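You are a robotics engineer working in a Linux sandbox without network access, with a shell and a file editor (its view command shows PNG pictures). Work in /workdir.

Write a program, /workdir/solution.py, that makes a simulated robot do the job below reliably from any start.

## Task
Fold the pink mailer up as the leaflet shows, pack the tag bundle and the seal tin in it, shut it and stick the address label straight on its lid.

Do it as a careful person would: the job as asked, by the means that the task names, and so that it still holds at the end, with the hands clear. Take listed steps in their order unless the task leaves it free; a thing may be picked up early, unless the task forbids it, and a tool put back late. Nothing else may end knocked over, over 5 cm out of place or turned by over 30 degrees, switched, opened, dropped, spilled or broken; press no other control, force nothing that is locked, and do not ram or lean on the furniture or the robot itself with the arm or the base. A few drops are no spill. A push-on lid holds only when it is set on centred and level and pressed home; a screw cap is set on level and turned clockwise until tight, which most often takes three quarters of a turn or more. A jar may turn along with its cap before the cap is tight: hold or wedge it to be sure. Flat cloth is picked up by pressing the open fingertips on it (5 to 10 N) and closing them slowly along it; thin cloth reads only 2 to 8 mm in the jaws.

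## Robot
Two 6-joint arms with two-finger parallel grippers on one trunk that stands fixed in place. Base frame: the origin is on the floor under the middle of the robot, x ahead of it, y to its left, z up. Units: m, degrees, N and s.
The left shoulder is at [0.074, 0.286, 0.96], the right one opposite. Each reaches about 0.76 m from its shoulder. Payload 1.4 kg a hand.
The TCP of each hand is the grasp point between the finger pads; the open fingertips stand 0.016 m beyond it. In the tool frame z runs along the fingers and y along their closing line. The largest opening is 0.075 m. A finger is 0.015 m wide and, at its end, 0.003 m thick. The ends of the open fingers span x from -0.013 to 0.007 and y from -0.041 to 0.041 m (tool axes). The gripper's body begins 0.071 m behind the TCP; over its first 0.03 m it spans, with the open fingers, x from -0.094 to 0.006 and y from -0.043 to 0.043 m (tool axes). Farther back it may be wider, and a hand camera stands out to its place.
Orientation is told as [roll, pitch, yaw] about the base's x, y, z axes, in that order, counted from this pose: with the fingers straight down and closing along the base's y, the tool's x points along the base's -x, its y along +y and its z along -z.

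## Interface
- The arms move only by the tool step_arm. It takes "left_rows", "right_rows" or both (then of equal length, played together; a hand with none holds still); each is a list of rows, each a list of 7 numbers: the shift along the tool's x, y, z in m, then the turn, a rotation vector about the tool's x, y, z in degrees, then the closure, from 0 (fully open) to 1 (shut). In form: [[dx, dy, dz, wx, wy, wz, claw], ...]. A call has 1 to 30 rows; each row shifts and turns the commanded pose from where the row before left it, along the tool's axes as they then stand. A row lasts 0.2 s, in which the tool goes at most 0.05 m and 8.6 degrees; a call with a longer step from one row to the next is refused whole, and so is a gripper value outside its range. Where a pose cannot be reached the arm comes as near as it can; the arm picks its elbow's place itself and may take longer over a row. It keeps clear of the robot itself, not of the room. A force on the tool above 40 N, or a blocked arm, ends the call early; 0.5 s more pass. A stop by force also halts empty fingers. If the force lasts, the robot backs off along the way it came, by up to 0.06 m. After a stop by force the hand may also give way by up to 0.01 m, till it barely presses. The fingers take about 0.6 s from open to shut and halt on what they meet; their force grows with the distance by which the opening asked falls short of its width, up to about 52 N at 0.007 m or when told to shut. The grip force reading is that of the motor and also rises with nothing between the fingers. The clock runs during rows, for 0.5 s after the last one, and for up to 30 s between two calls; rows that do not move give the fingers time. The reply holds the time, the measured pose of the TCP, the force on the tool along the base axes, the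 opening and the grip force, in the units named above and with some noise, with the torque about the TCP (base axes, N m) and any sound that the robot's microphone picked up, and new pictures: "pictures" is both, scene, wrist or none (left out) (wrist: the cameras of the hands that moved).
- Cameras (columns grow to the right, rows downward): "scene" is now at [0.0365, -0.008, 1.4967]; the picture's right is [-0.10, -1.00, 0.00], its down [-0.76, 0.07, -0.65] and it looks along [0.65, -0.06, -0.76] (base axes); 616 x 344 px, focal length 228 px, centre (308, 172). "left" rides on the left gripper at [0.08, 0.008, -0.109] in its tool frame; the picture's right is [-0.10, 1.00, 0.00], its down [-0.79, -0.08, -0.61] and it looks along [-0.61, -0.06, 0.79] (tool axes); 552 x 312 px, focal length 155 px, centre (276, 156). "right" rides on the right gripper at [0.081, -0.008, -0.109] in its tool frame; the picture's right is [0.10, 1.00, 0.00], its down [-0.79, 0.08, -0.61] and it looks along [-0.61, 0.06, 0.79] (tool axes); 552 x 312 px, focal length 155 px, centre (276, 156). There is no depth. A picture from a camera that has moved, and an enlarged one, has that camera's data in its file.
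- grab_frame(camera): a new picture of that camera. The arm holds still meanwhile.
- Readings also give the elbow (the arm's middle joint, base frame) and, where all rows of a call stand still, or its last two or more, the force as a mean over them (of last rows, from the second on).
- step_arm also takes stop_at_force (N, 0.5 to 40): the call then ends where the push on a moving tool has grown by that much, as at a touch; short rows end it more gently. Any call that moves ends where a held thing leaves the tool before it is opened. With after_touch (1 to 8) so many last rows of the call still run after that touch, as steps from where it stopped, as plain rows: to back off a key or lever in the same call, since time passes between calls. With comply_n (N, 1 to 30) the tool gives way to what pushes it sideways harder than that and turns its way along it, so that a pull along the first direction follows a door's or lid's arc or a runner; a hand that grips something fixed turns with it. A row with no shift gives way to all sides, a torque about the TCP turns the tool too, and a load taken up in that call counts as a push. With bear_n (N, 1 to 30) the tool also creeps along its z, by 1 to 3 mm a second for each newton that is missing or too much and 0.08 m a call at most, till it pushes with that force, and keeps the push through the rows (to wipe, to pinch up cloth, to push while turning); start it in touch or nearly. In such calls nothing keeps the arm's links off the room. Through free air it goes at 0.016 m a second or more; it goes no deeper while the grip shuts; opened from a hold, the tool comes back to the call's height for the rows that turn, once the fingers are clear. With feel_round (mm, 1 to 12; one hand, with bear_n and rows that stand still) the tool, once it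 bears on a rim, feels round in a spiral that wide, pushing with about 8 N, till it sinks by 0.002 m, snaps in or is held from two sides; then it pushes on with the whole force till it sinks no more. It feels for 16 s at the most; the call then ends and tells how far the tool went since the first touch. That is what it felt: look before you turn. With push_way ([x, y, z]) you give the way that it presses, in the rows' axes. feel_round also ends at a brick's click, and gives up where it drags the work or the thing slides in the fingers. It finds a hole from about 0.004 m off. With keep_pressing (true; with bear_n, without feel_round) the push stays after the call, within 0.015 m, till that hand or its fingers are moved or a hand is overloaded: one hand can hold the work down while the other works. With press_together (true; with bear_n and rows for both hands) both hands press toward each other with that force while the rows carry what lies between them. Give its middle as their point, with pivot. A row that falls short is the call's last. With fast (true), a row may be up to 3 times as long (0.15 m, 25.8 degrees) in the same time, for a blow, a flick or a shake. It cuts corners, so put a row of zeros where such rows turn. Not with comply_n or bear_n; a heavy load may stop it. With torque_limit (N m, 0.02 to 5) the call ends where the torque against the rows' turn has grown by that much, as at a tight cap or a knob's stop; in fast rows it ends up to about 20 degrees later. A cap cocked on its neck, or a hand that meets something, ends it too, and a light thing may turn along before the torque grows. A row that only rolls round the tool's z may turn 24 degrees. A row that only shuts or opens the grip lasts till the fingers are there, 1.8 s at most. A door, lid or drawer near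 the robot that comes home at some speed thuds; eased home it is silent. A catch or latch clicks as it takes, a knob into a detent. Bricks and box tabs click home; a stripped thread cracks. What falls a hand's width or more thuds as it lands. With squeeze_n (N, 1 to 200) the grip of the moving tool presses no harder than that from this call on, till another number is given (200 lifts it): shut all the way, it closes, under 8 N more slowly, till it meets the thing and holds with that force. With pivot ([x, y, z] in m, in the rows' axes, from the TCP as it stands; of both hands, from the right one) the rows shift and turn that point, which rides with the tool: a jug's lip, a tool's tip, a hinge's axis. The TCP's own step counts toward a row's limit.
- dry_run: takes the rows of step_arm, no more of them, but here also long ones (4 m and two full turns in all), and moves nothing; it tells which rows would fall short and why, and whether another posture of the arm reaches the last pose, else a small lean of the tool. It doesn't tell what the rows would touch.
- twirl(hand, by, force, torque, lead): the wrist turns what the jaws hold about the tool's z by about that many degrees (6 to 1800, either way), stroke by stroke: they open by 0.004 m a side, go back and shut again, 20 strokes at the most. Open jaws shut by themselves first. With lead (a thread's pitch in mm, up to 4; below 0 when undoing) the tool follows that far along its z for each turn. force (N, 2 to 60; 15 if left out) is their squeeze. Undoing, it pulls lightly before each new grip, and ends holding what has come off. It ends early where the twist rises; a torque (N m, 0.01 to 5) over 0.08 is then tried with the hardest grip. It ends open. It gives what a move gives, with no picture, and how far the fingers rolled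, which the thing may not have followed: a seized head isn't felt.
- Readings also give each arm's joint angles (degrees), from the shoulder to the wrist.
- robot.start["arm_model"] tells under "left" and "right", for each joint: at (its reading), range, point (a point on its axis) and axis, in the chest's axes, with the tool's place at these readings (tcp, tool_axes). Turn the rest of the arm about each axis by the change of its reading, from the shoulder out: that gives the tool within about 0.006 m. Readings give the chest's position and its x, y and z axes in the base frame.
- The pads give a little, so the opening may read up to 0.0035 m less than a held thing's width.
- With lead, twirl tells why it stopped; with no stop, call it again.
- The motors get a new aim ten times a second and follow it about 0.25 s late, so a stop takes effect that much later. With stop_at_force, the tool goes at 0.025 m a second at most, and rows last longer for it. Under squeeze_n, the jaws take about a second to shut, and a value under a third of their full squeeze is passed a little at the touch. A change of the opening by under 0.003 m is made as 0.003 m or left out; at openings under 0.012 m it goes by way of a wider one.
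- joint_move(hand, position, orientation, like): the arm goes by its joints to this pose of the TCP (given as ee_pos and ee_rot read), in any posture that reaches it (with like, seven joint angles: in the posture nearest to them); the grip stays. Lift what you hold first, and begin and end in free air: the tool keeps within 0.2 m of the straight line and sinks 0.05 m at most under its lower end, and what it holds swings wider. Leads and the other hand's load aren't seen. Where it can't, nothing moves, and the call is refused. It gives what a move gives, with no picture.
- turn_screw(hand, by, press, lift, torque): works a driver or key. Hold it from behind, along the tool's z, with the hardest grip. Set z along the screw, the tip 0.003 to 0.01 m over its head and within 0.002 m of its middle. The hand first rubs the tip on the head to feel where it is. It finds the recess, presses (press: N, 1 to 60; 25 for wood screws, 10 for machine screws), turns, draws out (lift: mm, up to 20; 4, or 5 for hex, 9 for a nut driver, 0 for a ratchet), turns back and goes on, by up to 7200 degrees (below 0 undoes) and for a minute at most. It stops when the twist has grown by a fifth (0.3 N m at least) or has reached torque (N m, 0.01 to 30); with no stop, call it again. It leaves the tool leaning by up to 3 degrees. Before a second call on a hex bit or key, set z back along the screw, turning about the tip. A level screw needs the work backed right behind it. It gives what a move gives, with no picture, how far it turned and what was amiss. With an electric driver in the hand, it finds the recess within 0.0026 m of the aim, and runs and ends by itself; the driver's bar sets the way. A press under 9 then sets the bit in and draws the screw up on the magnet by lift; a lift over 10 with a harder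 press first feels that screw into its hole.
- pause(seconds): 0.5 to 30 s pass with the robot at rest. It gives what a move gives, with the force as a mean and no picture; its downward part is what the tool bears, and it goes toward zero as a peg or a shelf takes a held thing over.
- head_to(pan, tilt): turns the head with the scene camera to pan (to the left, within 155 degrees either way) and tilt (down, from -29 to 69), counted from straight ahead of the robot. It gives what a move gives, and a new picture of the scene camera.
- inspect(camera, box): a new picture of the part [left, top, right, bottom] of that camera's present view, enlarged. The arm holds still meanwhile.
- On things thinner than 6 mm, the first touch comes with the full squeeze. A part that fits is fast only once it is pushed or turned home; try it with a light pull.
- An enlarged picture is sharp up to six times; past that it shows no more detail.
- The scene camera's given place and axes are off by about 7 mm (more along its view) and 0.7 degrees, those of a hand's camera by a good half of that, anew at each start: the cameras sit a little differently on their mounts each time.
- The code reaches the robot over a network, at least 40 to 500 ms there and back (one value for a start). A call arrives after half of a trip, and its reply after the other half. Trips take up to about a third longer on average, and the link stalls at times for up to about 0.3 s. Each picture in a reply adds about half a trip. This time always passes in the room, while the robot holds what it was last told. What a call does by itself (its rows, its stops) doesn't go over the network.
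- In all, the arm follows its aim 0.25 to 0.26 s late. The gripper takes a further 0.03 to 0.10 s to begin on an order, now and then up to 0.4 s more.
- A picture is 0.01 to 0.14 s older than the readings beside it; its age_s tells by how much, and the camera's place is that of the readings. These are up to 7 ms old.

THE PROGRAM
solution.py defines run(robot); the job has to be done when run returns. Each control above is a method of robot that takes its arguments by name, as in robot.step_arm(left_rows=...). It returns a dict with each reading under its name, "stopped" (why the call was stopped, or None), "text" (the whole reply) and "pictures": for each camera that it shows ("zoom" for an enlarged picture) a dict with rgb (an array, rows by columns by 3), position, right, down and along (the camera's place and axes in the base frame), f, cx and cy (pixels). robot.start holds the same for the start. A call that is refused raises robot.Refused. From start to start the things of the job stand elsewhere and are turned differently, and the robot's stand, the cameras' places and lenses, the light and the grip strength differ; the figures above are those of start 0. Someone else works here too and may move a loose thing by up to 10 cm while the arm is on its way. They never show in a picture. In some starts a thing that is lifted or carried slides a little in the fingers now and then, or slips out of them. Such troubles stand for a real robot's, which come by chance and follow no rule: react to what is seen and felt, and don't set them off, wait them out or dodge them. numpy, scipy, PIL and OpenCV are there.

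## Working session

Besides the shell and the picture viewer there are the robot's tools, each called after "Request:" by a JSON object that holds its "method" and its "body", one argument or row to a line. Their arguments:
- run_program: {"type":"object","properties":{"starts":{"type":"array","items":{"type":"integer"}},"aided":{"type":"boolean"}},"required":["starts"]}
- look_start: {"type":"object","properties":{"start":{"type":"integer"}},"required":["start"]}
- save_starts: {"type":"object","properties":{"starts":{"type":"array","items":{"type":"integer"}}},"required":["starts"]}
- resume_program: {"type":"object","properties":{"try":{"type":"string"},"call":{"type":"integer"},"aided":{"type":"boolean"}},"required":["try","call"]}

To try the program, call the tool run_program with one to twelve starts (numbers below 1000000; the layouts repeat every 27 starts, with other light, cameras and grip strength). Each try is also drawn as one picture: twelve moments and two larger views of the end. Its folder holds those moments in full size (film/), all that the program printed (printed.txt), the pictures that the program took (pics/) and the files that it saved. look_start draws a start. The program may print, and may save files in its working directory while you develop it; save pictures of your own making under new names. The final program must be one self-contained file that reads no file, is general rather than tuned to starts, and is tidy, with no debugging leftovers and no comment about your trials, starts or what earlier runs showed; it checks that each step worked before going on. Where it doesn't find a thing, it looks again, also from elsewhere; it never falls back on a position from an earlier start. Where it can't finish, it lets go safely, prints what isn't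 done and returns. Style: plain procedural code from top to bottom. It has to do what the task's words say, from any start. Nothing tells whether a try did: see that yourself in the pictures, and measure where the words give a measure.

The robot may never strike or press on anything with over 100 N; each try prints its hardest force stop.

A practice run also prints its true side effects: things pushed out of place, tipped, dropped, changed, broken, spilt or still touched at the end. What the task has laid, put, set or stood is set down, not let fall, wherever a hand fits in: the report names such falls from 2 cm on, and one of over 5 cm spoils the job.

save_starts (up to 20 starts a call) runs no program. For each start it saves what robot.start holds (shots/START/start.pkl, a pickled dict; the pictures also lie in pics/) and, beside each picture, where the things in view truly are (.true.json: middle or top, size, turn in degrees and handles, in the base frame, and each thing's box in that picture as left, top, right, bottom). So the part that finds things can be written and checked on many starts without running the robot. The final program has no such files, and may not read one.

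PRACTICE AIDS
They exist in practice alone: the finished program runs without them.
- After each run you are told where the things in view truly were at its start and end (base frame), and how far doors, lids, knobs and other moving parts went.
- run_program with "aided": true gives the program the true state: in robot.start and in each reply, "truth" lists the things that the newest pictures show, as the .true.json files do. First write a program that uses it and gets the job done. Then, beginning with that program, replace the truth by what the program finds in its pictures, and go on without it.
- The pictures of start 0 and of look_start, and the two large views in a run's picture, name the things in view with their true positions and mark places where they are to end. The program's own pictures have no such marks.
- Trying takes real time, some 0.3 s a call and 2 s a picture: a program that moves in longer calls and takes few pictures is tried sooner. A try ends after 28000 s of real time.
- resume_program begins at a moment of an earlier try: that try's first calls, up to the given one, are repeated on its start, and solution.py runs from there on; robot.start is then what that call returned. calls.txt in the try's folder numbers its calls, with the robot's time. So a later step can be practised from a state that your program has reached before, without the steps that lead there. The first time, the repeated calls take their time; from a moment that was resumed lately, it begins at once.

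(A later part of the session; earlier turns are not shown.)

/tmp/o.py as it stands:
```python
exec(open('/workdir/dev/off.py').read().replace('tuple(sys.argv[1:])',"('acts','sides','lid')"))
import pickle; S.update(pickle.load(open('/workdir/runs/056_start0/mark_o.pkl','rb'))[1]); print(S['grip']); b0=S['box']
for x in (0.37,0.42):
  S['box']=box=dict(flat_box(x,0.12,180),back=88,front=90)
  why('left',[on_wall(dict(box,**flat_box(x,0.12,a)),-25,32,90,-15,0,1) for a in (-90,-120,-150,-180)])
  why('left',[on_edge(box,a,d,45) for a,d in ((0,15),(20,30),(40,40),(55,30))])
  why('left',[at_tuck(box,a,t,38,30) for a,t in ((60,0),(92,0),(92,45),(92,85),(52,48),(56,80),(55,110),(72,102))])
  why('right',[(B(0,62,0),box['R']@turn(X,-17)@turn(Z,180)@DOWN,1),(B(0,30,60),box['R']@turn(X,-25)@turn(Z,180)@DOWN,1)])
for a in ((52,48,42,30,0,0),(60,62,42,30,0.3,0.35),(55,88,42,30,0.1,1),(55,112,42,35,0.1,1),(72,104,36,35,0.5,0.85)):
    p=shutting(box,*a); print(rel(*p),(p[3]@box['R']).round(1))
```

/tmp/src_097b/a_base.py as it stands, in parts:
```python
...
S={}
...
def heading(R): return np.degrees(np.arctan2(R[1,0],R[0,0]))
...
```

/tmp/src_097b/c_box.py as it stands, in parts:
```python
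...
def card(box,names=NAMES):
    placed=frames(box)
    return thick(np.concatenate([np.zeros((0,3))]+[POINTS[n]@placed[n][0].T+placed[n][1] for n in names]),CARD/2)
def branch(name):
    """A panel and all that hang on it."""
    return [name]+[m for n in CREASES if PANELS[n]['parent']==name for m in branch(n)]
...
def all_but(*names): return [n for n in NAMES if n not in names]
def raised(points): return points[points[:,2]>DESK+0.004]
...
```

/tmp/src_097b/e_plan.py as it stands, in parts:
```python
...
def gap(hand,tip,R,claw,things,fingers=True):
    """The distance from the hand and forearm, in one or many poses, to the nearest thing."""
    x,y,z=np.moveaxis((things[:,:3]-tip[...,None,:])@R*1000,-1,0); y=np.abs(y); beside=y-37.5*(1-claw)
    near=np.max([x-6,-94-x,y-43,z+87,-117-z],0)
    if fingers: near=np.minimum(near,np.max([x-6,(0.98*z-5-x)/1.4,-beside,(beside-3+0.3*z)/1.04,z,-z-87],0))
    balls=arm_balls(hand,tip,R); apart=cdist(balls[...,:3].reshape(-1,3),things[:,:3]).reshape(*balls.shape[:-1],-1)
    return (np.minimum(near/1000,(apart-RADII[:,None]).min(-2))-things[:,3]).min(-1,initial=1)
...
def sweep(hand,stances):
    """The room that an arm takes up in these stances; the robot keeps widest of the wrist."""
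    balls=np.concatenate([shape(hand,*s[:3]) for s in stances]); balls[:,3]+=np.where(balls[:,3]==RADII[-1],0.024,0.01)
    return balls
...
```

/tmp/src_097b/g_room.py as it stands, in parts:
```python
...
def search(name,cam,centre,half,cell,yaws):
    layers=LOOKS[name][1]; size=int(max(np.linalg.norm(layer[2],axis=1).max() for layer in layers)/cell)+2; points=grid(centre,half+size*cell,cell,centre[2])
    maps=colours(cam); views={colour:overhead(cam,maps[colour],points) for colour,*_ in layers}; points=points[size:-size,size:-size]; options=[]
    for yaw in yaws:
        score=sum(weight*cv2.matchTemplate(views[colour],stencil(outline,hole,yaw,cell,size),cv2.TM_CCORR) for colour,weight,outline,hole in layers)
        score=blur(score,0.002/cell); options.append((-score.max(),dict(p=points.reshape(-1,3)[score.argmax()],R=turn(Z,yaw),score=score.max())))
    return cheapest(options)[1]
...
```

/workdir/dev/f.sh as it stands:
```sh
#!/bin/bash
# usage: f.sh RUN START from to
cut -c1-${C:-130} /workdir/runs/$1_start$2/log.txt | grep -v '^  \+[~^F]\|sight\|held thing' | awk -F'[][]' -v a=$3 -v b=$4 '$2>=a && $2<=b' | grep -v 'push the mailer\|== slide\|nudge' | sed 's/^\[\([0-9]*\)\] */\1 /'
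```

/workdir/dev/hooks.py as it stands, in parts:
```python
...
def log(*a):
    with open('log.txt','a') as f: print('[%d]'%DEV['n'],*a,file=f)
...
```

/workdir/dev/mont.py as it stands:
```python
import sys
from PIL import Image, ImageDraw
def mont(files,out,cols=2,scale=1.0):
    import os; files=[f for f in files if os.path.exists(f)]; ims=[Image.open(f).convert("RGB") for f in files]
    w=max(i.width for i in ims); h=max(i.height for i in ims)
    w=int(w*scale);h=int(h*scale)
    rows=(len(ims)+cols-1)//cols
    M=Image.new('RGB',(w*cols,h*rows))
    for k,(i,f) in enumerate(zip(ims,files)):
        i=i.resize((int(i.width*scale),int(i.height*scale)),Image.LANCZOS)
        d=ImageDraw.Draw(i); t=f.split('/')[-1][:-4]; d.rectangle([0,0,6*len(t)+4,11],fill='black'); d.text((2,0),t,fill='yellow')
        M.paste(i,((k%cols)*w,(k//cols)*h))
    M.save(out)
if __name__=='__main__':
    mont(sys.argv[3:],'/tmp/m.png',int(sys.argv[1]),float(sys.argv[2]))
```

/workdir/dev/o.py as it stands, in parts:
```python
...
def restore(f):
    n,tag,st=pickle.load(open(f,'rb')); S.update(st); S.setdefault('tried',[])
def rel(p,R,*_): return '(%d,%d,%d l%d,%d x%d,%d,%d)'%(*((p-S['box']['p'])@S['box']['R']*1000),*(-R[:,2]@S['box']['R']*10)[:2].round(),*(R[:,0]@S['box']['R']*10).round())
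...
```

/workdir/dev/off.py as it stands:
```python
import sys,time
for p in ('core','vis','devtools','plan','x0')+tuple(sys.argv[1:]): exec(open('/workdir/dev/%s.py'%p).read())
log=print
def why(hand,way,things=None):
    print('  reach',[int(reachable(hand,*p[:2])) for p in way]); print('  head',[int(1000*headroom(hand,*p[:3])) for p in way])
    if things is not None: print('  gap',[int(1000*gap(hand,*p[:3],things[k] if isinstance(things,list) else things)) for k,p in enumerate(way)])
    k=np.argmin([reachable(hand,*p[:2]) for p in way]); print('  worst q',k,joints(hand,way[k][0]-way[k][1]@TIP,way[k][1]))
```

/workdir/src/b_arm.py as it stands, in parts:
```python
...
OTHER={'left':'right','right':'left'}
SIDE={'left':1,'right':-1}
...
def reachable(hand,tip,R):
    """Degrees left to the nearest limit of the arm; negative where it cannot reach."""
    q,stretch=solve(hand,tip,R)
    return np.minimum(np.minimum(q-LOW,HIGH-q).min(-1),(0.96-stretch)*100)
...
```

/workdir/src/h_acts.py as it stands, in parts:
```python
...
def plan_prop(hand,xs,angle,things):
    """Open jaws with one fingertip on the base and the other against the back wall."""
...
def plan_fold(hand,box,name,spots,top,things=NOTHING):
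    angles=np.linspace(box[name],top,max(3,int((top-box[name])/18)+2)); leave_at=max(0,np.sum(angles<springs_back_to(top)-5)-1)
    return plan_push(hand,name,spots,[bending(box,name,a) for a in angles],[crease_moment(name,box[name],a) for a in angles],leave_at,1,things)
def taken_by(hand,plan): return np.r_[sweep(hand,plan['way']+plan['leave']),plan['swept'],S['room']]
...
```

View /tmp/m.png

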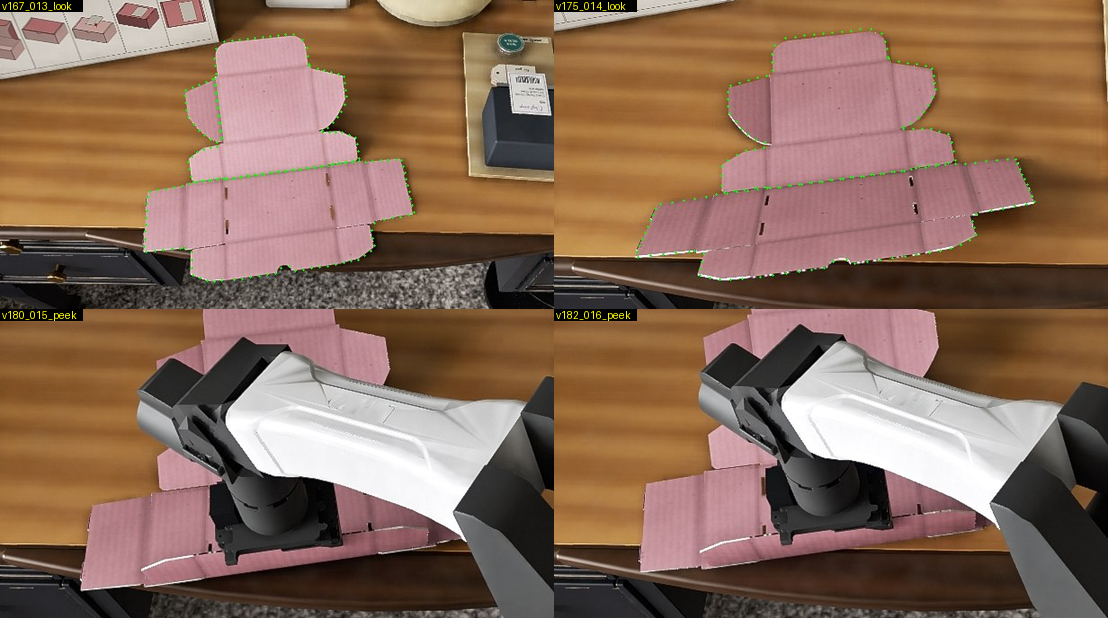

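```bash
cd /workdir; C=170 dev/f.sh 098 78 196 258 | grep -v "route"; echo; C=200 dev/f.sh 098 81 180 425 | grep -v "route\|lag\|grip "
```

```text
198 look (437 134 -79 t0) 0.72 T(421 155 751 -77 t0)  front ?/46 back 87 LBE -8/0 LG 17
198 #### bright  t=435 real=667
198 == fold the right back ear
198 prop the back wall cost 11.3
198 fold the right back ear cost 0.9
204 hold left lag [ 2 -1  0] push 14.0
211 bend right lag [ 1 -6 -4] push 1.5
212 peek T(419 155 751 -78 t0)  back 63 RBE 146 LBE -8 LG 17
218 look (436 134 -80 t0) 0.73 T(420 155 751 -78 t0)  front 47 back 67 lid ?/-3 RBE ?/86 RG ?/7 LBE -8/0 LG 17/27
218 #### bleft  t=493 real=760
218 == fold the left back ear
218 prop the back wall cost 8.8
218 fold the left back ear cost 0.5
224 hold right lag [-2  6  5] push 14.0
231 bend left lag [ -6 -10 -11] push 1.5
232 peek T(408 136 751 -33 t0)  front 46 back 92 lid 16 RBE 86 LG 17
238 poor look 0.12 T(408 137 751 -31 t0)  front ?/10 back 90/83 lid 6/-0 RBE ?/123 RW ?/-24 RG ?/10 LBE 1/18 LW -0/-27 LG 17/57
240 look (423 116 147 t0) 0.54 T(408 137 751 -31 t0)  front ?/27 back 90/45 lid 6/29 RBE ?/72 LG 17/0
240 == fold the left back ear
240 prop the back wall cost 264.5
240 SNAG fold the left back ear : found no room to prop the back wall
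241 poor look 0.60 T(408 137 751 -31 t0)  front ?/30 back 90/45 lid 6/28 RBE ?/73 LG 17/0
242 look (422 116 147 t0) 0.58 T(408 137 751 -31 t0)  front ?/30 back 90/46 lid 6/28 RBE ?/73 LG 17/0
242 == fold the left back ear
242 == move the mailer into place
242 move the mailer cost 3.4
246 grip left front [ 0.025 -0.088  0.   ] opening 0.0
246 SNAG move the mailer into place : the left jaws are empty
251 poor look 0.56 T(408 137 751 -31 t0)  front ?/30 back 90/45 lid 6/28 RBE ?/71 RG ?/7 LG 17/0
252 look (422 116 147 t0) 0.61 T(408 137 751 -31 t0)  front ?/30 back 90/46 lid 6/27 RBE ?/73 RG ?/7 LG 17/0
252 == move the mailer into place
252 move the mailer cost 3.4
256 grip left front [ 0.025 -0.088  0.   ] opening 0.0
256 SNAG move the mailer into place : the left jaws are empty

180 look (408 131 -80 t0) 0.83 T(404 126 751 -81 t0)  front 44 back 53/61 lid ?/-8 LG 11/0
180 #### over  t=344 real=537
180 == stand the back wall up
180 hold the mailer cost 12.2
180 bend the back wall over cost 1.3
193 peek T(404 126 751 -82 t0)  back 149 lid 8 RBE -20 LBE -20 LG 11
199 look (399 131 -86 t0) 0.91 T(394 126 751 -87 t0)  front 44 back 85/89 LBE -8/0 LG 11/15
199 #### bright  t=396 real=635
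199 == fold the right back ear
199 prop the back wall cost 1.9
199 fold the right back ear cost 0.5
211 peek T(396 130 751 -85 t0)  front 44 back 65 RBE 143 RG -6 LBE -8
217 look (401 136 -84 t0) 0.84 T(396 130 751 -85 t0)  front 44 back 69 RBE ?/84 LBE -8/0 LG 11/15
217 #### bleft  t=447 real=723
217 == fold the left back ear
217 prop the back wall cost 31.4
217 fold the left back ear cost 0.5
230 peek T(409 120 751 -83 t0)  front 44 back 91 RBE 66 RG -16 LBE 75 LG 67
237 look (399 122 -72 t0) 0.79 T(394 116 751 -73 t0)  front ?/41 back 88 RBE ?/67 LBE 42 LG 37
237 == fold the left back ear
237 == move the mailer into place
237 move the mailer cost 0.0
247 look (408 139 -87 t0) 0.89 T(403 133 751 -88 t0)  front 44 back 80 RBE ?/67 LBE 42 LG 37/41
247 prop the back wall cost 5.4
247 fold the left back ear cost 0.2
259 peek T(403 133 751 -88 t0)  front 44 back 70 RBE 66 LBE 158 LG 37
266 look (408 138 -87 t0) 0.84 T(403 133 751 -88 t0)  front 44 back 69/73 lid -0/-4 RBE ?/66 LBE 93 LG 37/41
266 #### lean  t=573 real=923
266 == lean the lid back
266 lean the lid back cost 4.0
279 peek T(418 128 751 -90 t0)  back 79 lid -31 RBE 90 RG -8 LBE 92 LG 37
287 look (426 137 -94 t0) 0.87 T(422 131 751 -95 t0)  front 44 back 80/84 lid ?/-22 RBE ?/88 LBE 92 LG 37/42
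287 #### fright  t=626 real=1031
287 == fold the right front ear
287 hold the front wall cost 0.9
287 fold the right front ear cost 0.2
298 peek T(424 127 751 -94 t0)  front 79 back 78 RFE 154 RBE 82 LBE 92
306 look (444 130 -94 t0) 0.81 T(440 125 751 -95 t0)  front 45 back 76/80 lid ?/-19 RFE ?/93 RBE ?/88 LBE 92 LG 37
306 #### fleft  t=678 real=1148
306 == fold the left front ear
306 == move the mailer into place
306 move the mailer cost 0.0
316 look (414 141 -87 t0) 0.83 T(410 135 751 -88 t0)  front 45 back 78 lid -14 RFE ?/93 RBE ?/82 LBE 92 LG 37/41
316 hold the front wall cost 5.7
316 fold the left front ear cost 0.1
328 peek T(412 134 751 -88 t0)  front 79 back 75 RFE 90 RBE 82 LFE 153 LBE 92
336 look (429 143 -87 t0) 0.80 T(425 137 751 -87 t0)  front 45 back 75/79 lid -14/-19 RFE ?/92 RBE ?/81 LFE 90 LBE 92 LG 37/41
336 #### lleft  t=751 real=1290
336 #### sleft  t=751 real=1290
336 == close the left side
336 close the left side cost 1.1
336 hold the mailer cost 20.4
343 peek T(391 145 774 -99 t22)  front 66 back 75 lid -14 RFE 90 RBE 82 LFE 89 LBE 92
353 look (391 148 -99 t0) 0.85 T(388 142 752 -100 t0)  front 89 back 75 lid -14 RFE 90 RBE 82 LFE 90 LBE 92 LW 42/47 LG ?/41
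353 push the back wall upright cost 1.6
358 peek T(389 143 751 -100 t0)  front 89 back 92 lid -4 RFE 90 RBE 82 LFE 90 LBE 92 LG 37
368 peek T(388 143 751 -100 t0)  front 89 back 74 RFE 90 RBE 82 LFE 93 LBE 93 LW 90 LR 36 LL 88 LG 51
370 peek T(388 143 751 -100 t0)  front 90 back 75 RFE 90 RBE 82 LFE 90 LBE 90 LW 89 LR 35 LL 93 LG 51
384 peek T(392 144 751 -99 t0)  front 89 back 82 RFE 90 RBE 82 LFE 90 LBE 89 LW 87 LR 36 LL 100 LG 51
399 peek T(392 144 751 -99 t0)  front 89 back 83 RFE 90 RBE 82 LFE 90 LBE 89 LW 87 LR 34 LL 101 LG 50
410 heard 
412 peek T(392 142 751 -100 t0)  front 89 back 84 RFE 90 RBE 82 LFE 90 LBE 90 LW 90 LR 56 LL 124 LG 50
421 look (409 146 -98 t0) 0.82 T(406 141 751 -99 t0)  front 52 back 82 lid -11/-15 RFE ?/92 RBE ?/86 LFE 90 LBE 88/83 LW 52 LR 30/20 LL 74/87 LG 50
422 look (409 146 -98 t0) 0.83 T(406 141 751 -99 t0)  front 52 back 82 lid -11/-17 RFE ?/92 RBE ?/86 LFE 90 LBE 88/85 LW 52 LR 30/18 LL 74/90 LG 50
422 == close the left side
422 close the left side cost 1.1
422 hold the mailer cost 19.7
```

```bash
cd /workdir; python3 dev/mont.py 3 0.8 runs/098_start78/v218*look.jpg runs/098_start78/v232*peek.jpg runs/098_start78/v240*look.jpg runs/098_start81/v217*look.jpg runs/098_start81/v230*peek.jpg runs/098_start81/v259*peek.jpg; C=170 dev/f.sh 098 75 196 250 | grep -v "route"
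```

```text
198 look (419 215 -77 t0) 0.80 T(432 207 751 -78 t0)  front 46 back 70 lid 9 RBE ?/91 LG 16
198 #### bleft  t=426 real=690
198 == fold the left back ear
198 prop the back wall cost 25.4
198 fold the left back ear cost 0.6
204 hold right lag [-2  3  3] push 14.0
210 bend left lag [  7 -11  -1] push 1.5
211 peek T(434 176 751 -63 t0)  front 45 back 92 lid 5 RBE 70 RG 4 LBE 27 LG 23
218 look (419 183 -60 t0) 0.86 T(431 175 751 -61 t0)  front 45 back 86 lid 7 RBE ?/69 LBE 15 LG 16
218 == fold the left back ear
218 == move the mailer into place
218 move the mailer cost 0.0
222 grip left front [-0.025 -0.088  0.   ] opening 0.0012
228 look (415 208 -87 t0) 0.78 T(427 201 751 -88 t0)  front 46 back 80 lid 8 RBE ?/70 RG 4/0 LBE 14 LG 16
228 prop the back wall cost 3.5
228 fold the left back ear cost 0.4
234 hold right lag [-1  2  2] push 14.0
240 bend left lag [-1 -2 -1] push 1.5
241 peek T(427 201 751 -88 t0)  front 46 back 71 lid 8 RBE 71 RG 4 LBE 154 LG 16
248 look (415 208 -87 t0) 0.75 T(427 201 751 -88 t0)  front 46 back 71 lid 8 RBE ?/71 LBE 90 LG 16
248 #### lean  t=558 real=900
248 == lean the lid back
248 lean the lid back cost 9.8
```

View /tmp/m.png

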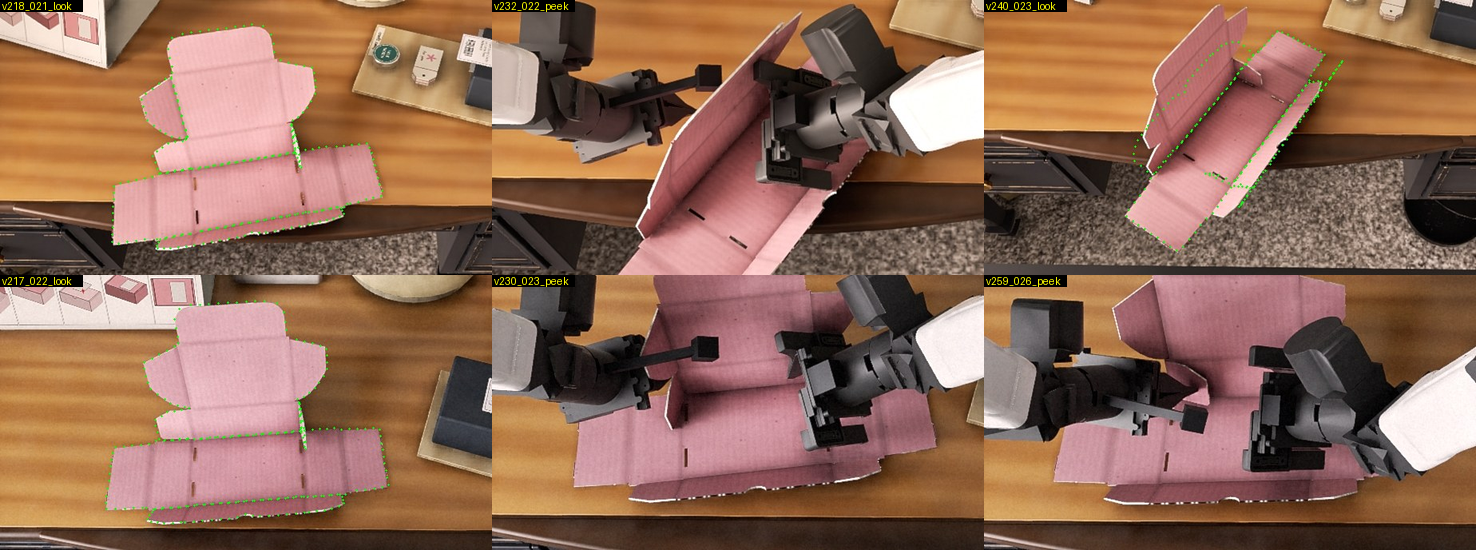

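```bash
cd /workdir; python3 - <<'P'
import glob,re
for d in sorted(glob.glob('runs/09[678]_start*')):
    L=open(d+'/log.txt').read().split('\n'); last=None
    for i,l in enumerate(L):
        if ' look (' in l: last=l
        if 'prop the back wall cost' in l and 'left back ear' in L[i+1]:
            pk=[x for x in L[i:i+7] if 'peek' in x][:1]; lg=[re.search(r'\[[^\]]*\] push',x[8:])[0][:-5] for x in L[i:i+7] if 'lag' in x]
            f=lambda s:re.sub(r' (front|RFE|LFE|LW|LR|LL|RW|RR|RL|tuck) \S+','',s[s.find('T('):]).replace(' 751','').replace(' t0','')
            print(d[5:8],d[14:],l.split()[-1],L[i+1].split()[-1],f(last),'=>',pk and f(pk[0]),*lg)
P
```

```text
096 28 16.5 0.6 T(352 182 -83)  back 65 RBE ?/91 LG 12 => T(345 181 -79)  back 64 RBE 87 RG -7 LBE 162 LG 12 [-2  4  4] [-2  0  0]
096 30 3.9 0.5 T(399 148 -79)  back 69 lid 5 RBE ?/93 LG 11/15 => T(399 148 -79)  back 70 lid 5 RBE 90 LBE 153 LG 11 [-1  0  2] [-3  0 -1]
096 32 4.8 0.5 T(405 141 -93)  back 63 RBE ?/92 LBE -8/0 LG 12/16 => T(405 140 -93)  back 71 RBE 90 LBE 160 LG 12 [-1  1  3] [-3 -2  2]
096 33 26.6 0.7 T(420 239 -77)  back 67 lid 8 RBE ?/88 LG 17/26 => T(423 239 -75)  back 71 lid 8 RBE 62 LBE 158 LG 17 [0 1 3] [-3 -3 -2]
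096 35 3.2 0.4 T(364 197 -79)  back 64 lid 6 RBE ?/91 LG 11/17 => T(364 197 -79)  back 68 lid 6 RBE 88 LBE 160 LG 11 [-2  1  3] [-3 -3  1]
096 36 5.6 0.5 T(408 143 -86)  back 65 lid -14 RBE ?/94 RG ?/12 LG 12/26 => T(408 143 -85)  back 65 lid -14 RBE 92 LBE 160 LG 12 [-2 -1  0] [ 0 -6  1]
096 37 3.8 0.5 T(370 183 -80)  back 65 lid 5/1 RBE ?/90 LBE -4/0 LG 15/19 => T(370 183 -80)  back 70 lid 5 RBE 86 LBE 156 LG 15 [-2  3  3] [-2 -2 -2]
096 41 6.0 0.7 T(406 138 -86)  back 63 RBE ?/95 LG 16/21 => T(406 138 -86)  back 69 RBE 90 LBE 157 LG 16 [-1  1  1] [-2 -3  0]
096 45 3.9 0.4 T(396 138 -79)  back 65/69 lid -0/-4 RBE ?/92 LBE -7/0 LG 12 => T(396 138 -79)  back 74 RBE 88 LBE 160 LG 12 [ 1  2 -1] [-2 -4  0]
096 46 3.2 0.5 T(436 215 -80)  back 63/67 lid -0 RBE ?/91 RG ?/-28 LG 13 => T(435 215 -79)  back 68 RBE 87 LBE 156 LG 13 [-2  3  3] [ 0 -2  1]
096 47 10.7 0.4 T(378 168 -80)  back 66 RBE ?/91 LBE -5/0 LG 14/18 => T(387 157 -86)  back 76 lid 4 RBE 88 LBE 123 LG 15 [-4  5  5] [ 1 -2  0]
096 47 12.3 0.1 T(387 157 -86)  back 77/82 lid 4/-3 RBE ?/93 LBE 71 LG 15 => T(387 157 -86)  back 70 lid 4 RBE 88 LBE 154 LG 15 [-2  3  5] [-3 -4 -2]
096 50 3.2 0.5 T(393 142 -78)  back 64 RBE ?/98 LBE -8/0 LG 12/27 => T(392 142 -78)  back 68 RBE 94 LBE 158 LG 12 [0 4 2] [-1 -5 -1]
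097 56 26.4 0.5 T(420 129 -80)  back 66 RBE ?/87 LBE -6/0 LG 9/14 => T(419 104 -67)  back 92 RBE 69 LBE 6 LG 22 [-1  4  3] [ 7 -6 -2]
097 56 5.6 0.4 T(415 139 -87)  back 81/85 lid -0 RBE ?/69 LG 9 => T(415 139 -87)  back 69 RBE 69 LBE 156 LG 9 [1 3 2] [-2 -5 -1]
097 58 3.2 0.5 T(428 217 -80)  back 71 lid 6 RBE ?/88 LG 16 => T(427 217 -79)  back 71 lid 6 RBE 85 LBE 155 LG 16 [-1  3  3] [-2 -2 -1]
097 61 3.7 0.5 T(389 208 -87)  back 71/74 lid 13/9 RBE ?/94 LG 16 => T(390 208 -87)  back 72 lid 12 RBE 91 LBE 154 LG 16 [-3  2  2] [ 1 -5 -2]
097 66 9.7 0.5 T(358 134 -80)  back 70 lid 12 RBE ?/86 LG 11 => T(359 133 -79)  back 73 lid 12 RBE 83 LBE 158 LG 10 [-4  5  6] [-4 -4 -2]
097 67 8.7 0.5 T(394 115 -80)  back 69 lid 9 RBE ?/88 LBE -3 LG 15/21 => T(398 114 -81)  back 74 lid 9 RBE 87 LBE 148 LG 26 [-3  6  6] [ 0 -3 -1]
097 69 3.3 0.5 T(411 177 -79)  back 69 lid 10 RBE ?/93 LG 7/13 => T(411 177 -79)  back 69 lid 10 RBE 89 LBE 160 LG 7 [-2  4  4] [-1 -7 -1]
097 71 4.0 2.5 T(423 125 -91)  back 71 lid ?/6 RBE ?/91 LG 16/19 => T(423 125 -90)  back 72 lid 9 RBE 89 LBE 158 LG 16 [-5  2  3] [-3 -4  0]
097 75 4.6 0.7 T(422 215 -86)  back 65 RBE 91 LBE -8/0 LG 16/22 => T(422 216 -86)  back 70 RBE 91 LBE 156 LG 16 [-1  5  2] [-1  0 -1]
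097 76 7.7 0.5 T(398 149 -74)  back 78 lid -1 RBE ?/83 LBE -8 LG 15/19 => T(400 153 -75)  back 76 RBE 78 LBE 152 LG 15 [-8  5  6] [-3 -4 -1]
097 78 3.4 0.5 T(414 159 -77)  back 65 RBE ?/84 LBE -4/0 LG 16/25 => T(414 159 -77)  back 66 RBE 83 LBE 157 LG 16 [-1  3  6] [-2 -5 -2]
097 80 9.0 0.5 T(422 136 -78)  back 74 lid 0/-4 RBE ?/89 LBE -6/0 LG 9/13 => T(422 136 -78)  back 70 RBE 89 LBE 159 LG 9 [0 2 2] [-2 -6 -2]
098 106 13.5 0.5 T(414 136 -80)  back 64 RBE ?/96 LBE -5/0 LG 11/26 => T(414 136 -80)  back 68 RBE 90 LBE 158 LG 11 [-3  2  1] [-3 -3  0]
098 58 2.9 0.6 T(424 207 -78)  back 65 lid 6 RBE ?/92 LBE -3 LG 16 => T(422 204 -76)  back 67 lid 6 RBE 88 LBE 160 LG 16 [-3  1  3] [-1 -3 -2]
098 65 2.9 0.5 T(424 138 -77)  back 64/68 lid 6/2 RBE ?/87 LG 15/19 => T(424 138 -77)  back 69 lid 6 RBE 89 LBE 154 LG 15 [-1  0 -1] [-1 -3  0]
098 67 8.8 0.5 T(393 116 -79)  back 67 lid 10 RBE ?/87 LBE -5/0 LG 8/13 => T(391 116 -78)  back 71 lid 10 RBE 86 LBE 157 LG 8 [-2  2  6] [-2  0 -2]
098 75 25.4 0.6 T(432 207 -78)  back 70 lid 9 RBE ?/91 LG 16 => T(434 176 -63)  back 92 lid 5 RBE 70 RG 4 LBE 27 LG 23 [-2  3  3] [  7 -11  -1]
098 75 3.5 0.4 T(427 201 -88)  back 80 lid 8 RBE ?/70 RG 4/0 LBE 14 LG 16 => T(427 201 -88)  back 71 lid 8 RBE 71 RG 4 LBE 154 LG 16 [-1  2  2] [-1 -2 -1]
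098 78 8.8 0.5 T(420 155 -78)  back 67 lid ?/-3 RBE ?/86 RG ?/7 LBE -8/0 LG 17/27 => T(408 136 -33)  back 92 lid 16 RBE 86 LG 17 [-2  6  5] [ -6 -10 -11]
098 78 264.5 wall T(408 137 -31)  back 90/45 lid 6/29 RBE ?/72 LG 17/0 => []
098 78 264.3 wall T(404 129 -29)  back 89/45 lid 6/30 RBE ?/72 LG 17/0 => []
098 81 31.4 0.5 T(396 130 -85)  back 69 RBE ?/84 LBE -8/0 LG 11/15 => T(409 120 -83)  back 91 RBE 66 RG -16 LBE 75 LG 67 [-4  4  3] [ 24 -25  -4]
098 81 5.4 0.2 T(403 133 -88)  back 80 RBE ?/67 LBE 42 LG 37/41 => T(403 133 -88)  back 70 RBE 66 LBE 158 LG 37 [0 4 2] [-1 -6 -3]
098 97 11.8 0.4 T(399 145 -76)  back 73 RBE ?/95 LBE -6/0 LG 10 => T(398 145 -75)  back 72 RBE 90 LBE 153 LG 10 [1 1 2] [-3 -3 -2]
```

```bash
cd /workdir; cat > /tmp/p.py <<'P'
exec(open('/workdir/dev/o.py').read())
log=lambda *a:None
for d in sys.argv[1:]:
  for tag,name in (('bleft','left back ear'),('bright','right back ear'))[:int(os.environ.get('N',1))]:
    restore('runs/%s_start%s/mark_%s.pkl'%(*d.split('/'),tag))
    box=S['box']; hand=name.split()[0]; s=-SIDE[hand]; other=OTHER[hand]; held=dict(box,back=min(box['back'],73)); spots=[(name,s*120,75)]
    pl=plan_fold(hand,held,name,spots,148)[1]; mine=raised(card(held,all_but('back',*branch('lid'))))
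    things=np.r_[taken_by(hand,pl),mine]
    c,prop=plan_prop(other,[-s*10,-s*30,-s*50],80,things)
    line=prop[1][:,1]@box['R']; line*=np.sign(line[2])
    print(d,tag,'yaw %d %.1f'%(heading(box['R']),c),rel(*prop),'line',line.round(2),'reach %d'%reachable(other,*prop[:2]),'gap arm %d own %d ear %d lid %d'%(1000*gap(other,*prop,sweep(hand,pl['way']+pl['leave'])),1000*gap(other,*prop,mine),1000*gap(other,*prop,card(held,[other+' back ear'])),1000*gap(other,*prop,card(dict(box,back=80),branch('lid')))),'front %d'%box['front'],'|',rel(*pl['way'][0]),rel(*pl['way'][-1]))
P
python3 /tmp/p.py 098/75 098/81 098/78 097/56 096/33 097/67 098/67 098/58 098/65 097/78 096/35 097/69
```

```text
098/75 bleft yaw -77 25.4 (49,21,20 l8,-2 x6,4,-7) line [-0.11  0.91  0.39] reach 50 gap arm -1 own -1 ear -1 lid 0 front 45 | (-119,77,12 l-6,-1 x6,-7,4) (-55,39,25 l-1,-4 x10,-1,1)
098/81 bleft yaw -83 31.4 (50,22,20 l8,-1 x6,4,-7) line [-0.21  0.9   0.39] reach 48 gap arm -3 own 1 ear 1 lid -3 front 43 | (-120,75,12 l-6,1 x4,-8,4) (-55,41,26 l0,-4 x10,-3,-1)
098/78 bleft yaw -80 8.8 (30,21,18 l7,-3 x7,2,-7) line [0.15 0.93 0.34] reach 60 gap arm 9 own 5 ear 5 lid 6 front 45 | (-120,74,12 l-6,1 x4,-8,4) (-55,41,26 l-3,-3 x10,0,3)
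097/56 bleft yaw -79 26.4 (49,21,20 l8,-1 x6,4,-7) line [-0.15  0.91  0.39] reach 47 gap arm 0 own 0 ear 0 lid 0 front 47 | (-120,74,13 l-6,1 x4,-8,4) (-54,41,26 l-1,-4 x9,-3,-1)
096/33 bleft yaw -78 26.6 (50,22,18 l7,-4 x7,1,-7) line [0.17 0.92 0.34] reach 50 gap arm -6 own -5 ear -5 lid 8 front 44 | (-120,79,10 l-6,-1 x6,-7,4) (-55,41,26 l-1,-4 x10,0,1)
097/67 bleft yaw -77 8.7 (49,27,26 l7,-4 x7,4,-6) line [-0.06  0.82  0.56] reach 49 gap arm 9 own 9 ear 9 lid 4 front 47 | (-119,72,13 l-6,1 x3,-9,4) (-54,41,25 l-2,-6 x9,-4,0)
098/67 bleft yaw -77 8.8 (50,27,26 l7,-4 x7,4,-6) line [-0.06  0.82  0.56] reach 50 gap arm 9 own 8 ear 8 lid 4 front 42 | (-120,73,13 l-6,1 x3,-9,4) (-54,41,25 l-2,-6 x9,-4,0)
098/58 bleft yaw -77 2.9 (10,22,18 l7,-4 x7,1,-7) line [0.2  0.92 0.34] reach 47 gap arm 33 own 16 ear 16 lid 8 front 44 | (-120,78,11 l-6,-1 x6,-7,4) (-54,42,25 l-6,-3 x8,-1,5)
098/65 bleft yaw -77 2.9 (9,22,18 l7,-4 x7,1,-7) line [0.19 0.92 0.34] reach 63 gap arm 33 own 16 ear 18 lid 8 front 44 | (-120,73,13 l-6,1 x3,-9,4) (-54,42,25 l-6,-3 x8,-1,5)
097/78 bleft yaw -78 3.4 (10,21,18 l7,-4 x7,1,-7) line [0.17 0.92 0.34] reach 62 gap arm 32 own 16 ear 20 lid 7 front 47 | (-120,73,13 l-6,1 x3,-8,4) (-54,42,26 l-6,-3 x8,-1,5)
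096/35 bleft yaw -77 3.2 (9,22,18 l7,-4 x7,1,-7) line [0.19 0.92 0.34] reach 62 gap arm 39 own 15 ear 16 lid 8 front 46 | (-119,74,12 l-6,1 x3,-9,4) (-54,42,26 l-6,-3 x8,2,6)
097/69 bleft yaw -77 3.3 (9,22,18 l7,-4 x7,1,-7) line [0.19 0.92 0.34] reach 61 gap arm 33 own 14 ear 15 lid 8 front 46 | (-119,72,14 l-6,1 x3,-9,4) (-54,41,25 l-6,-3 x8,-1,5)
```

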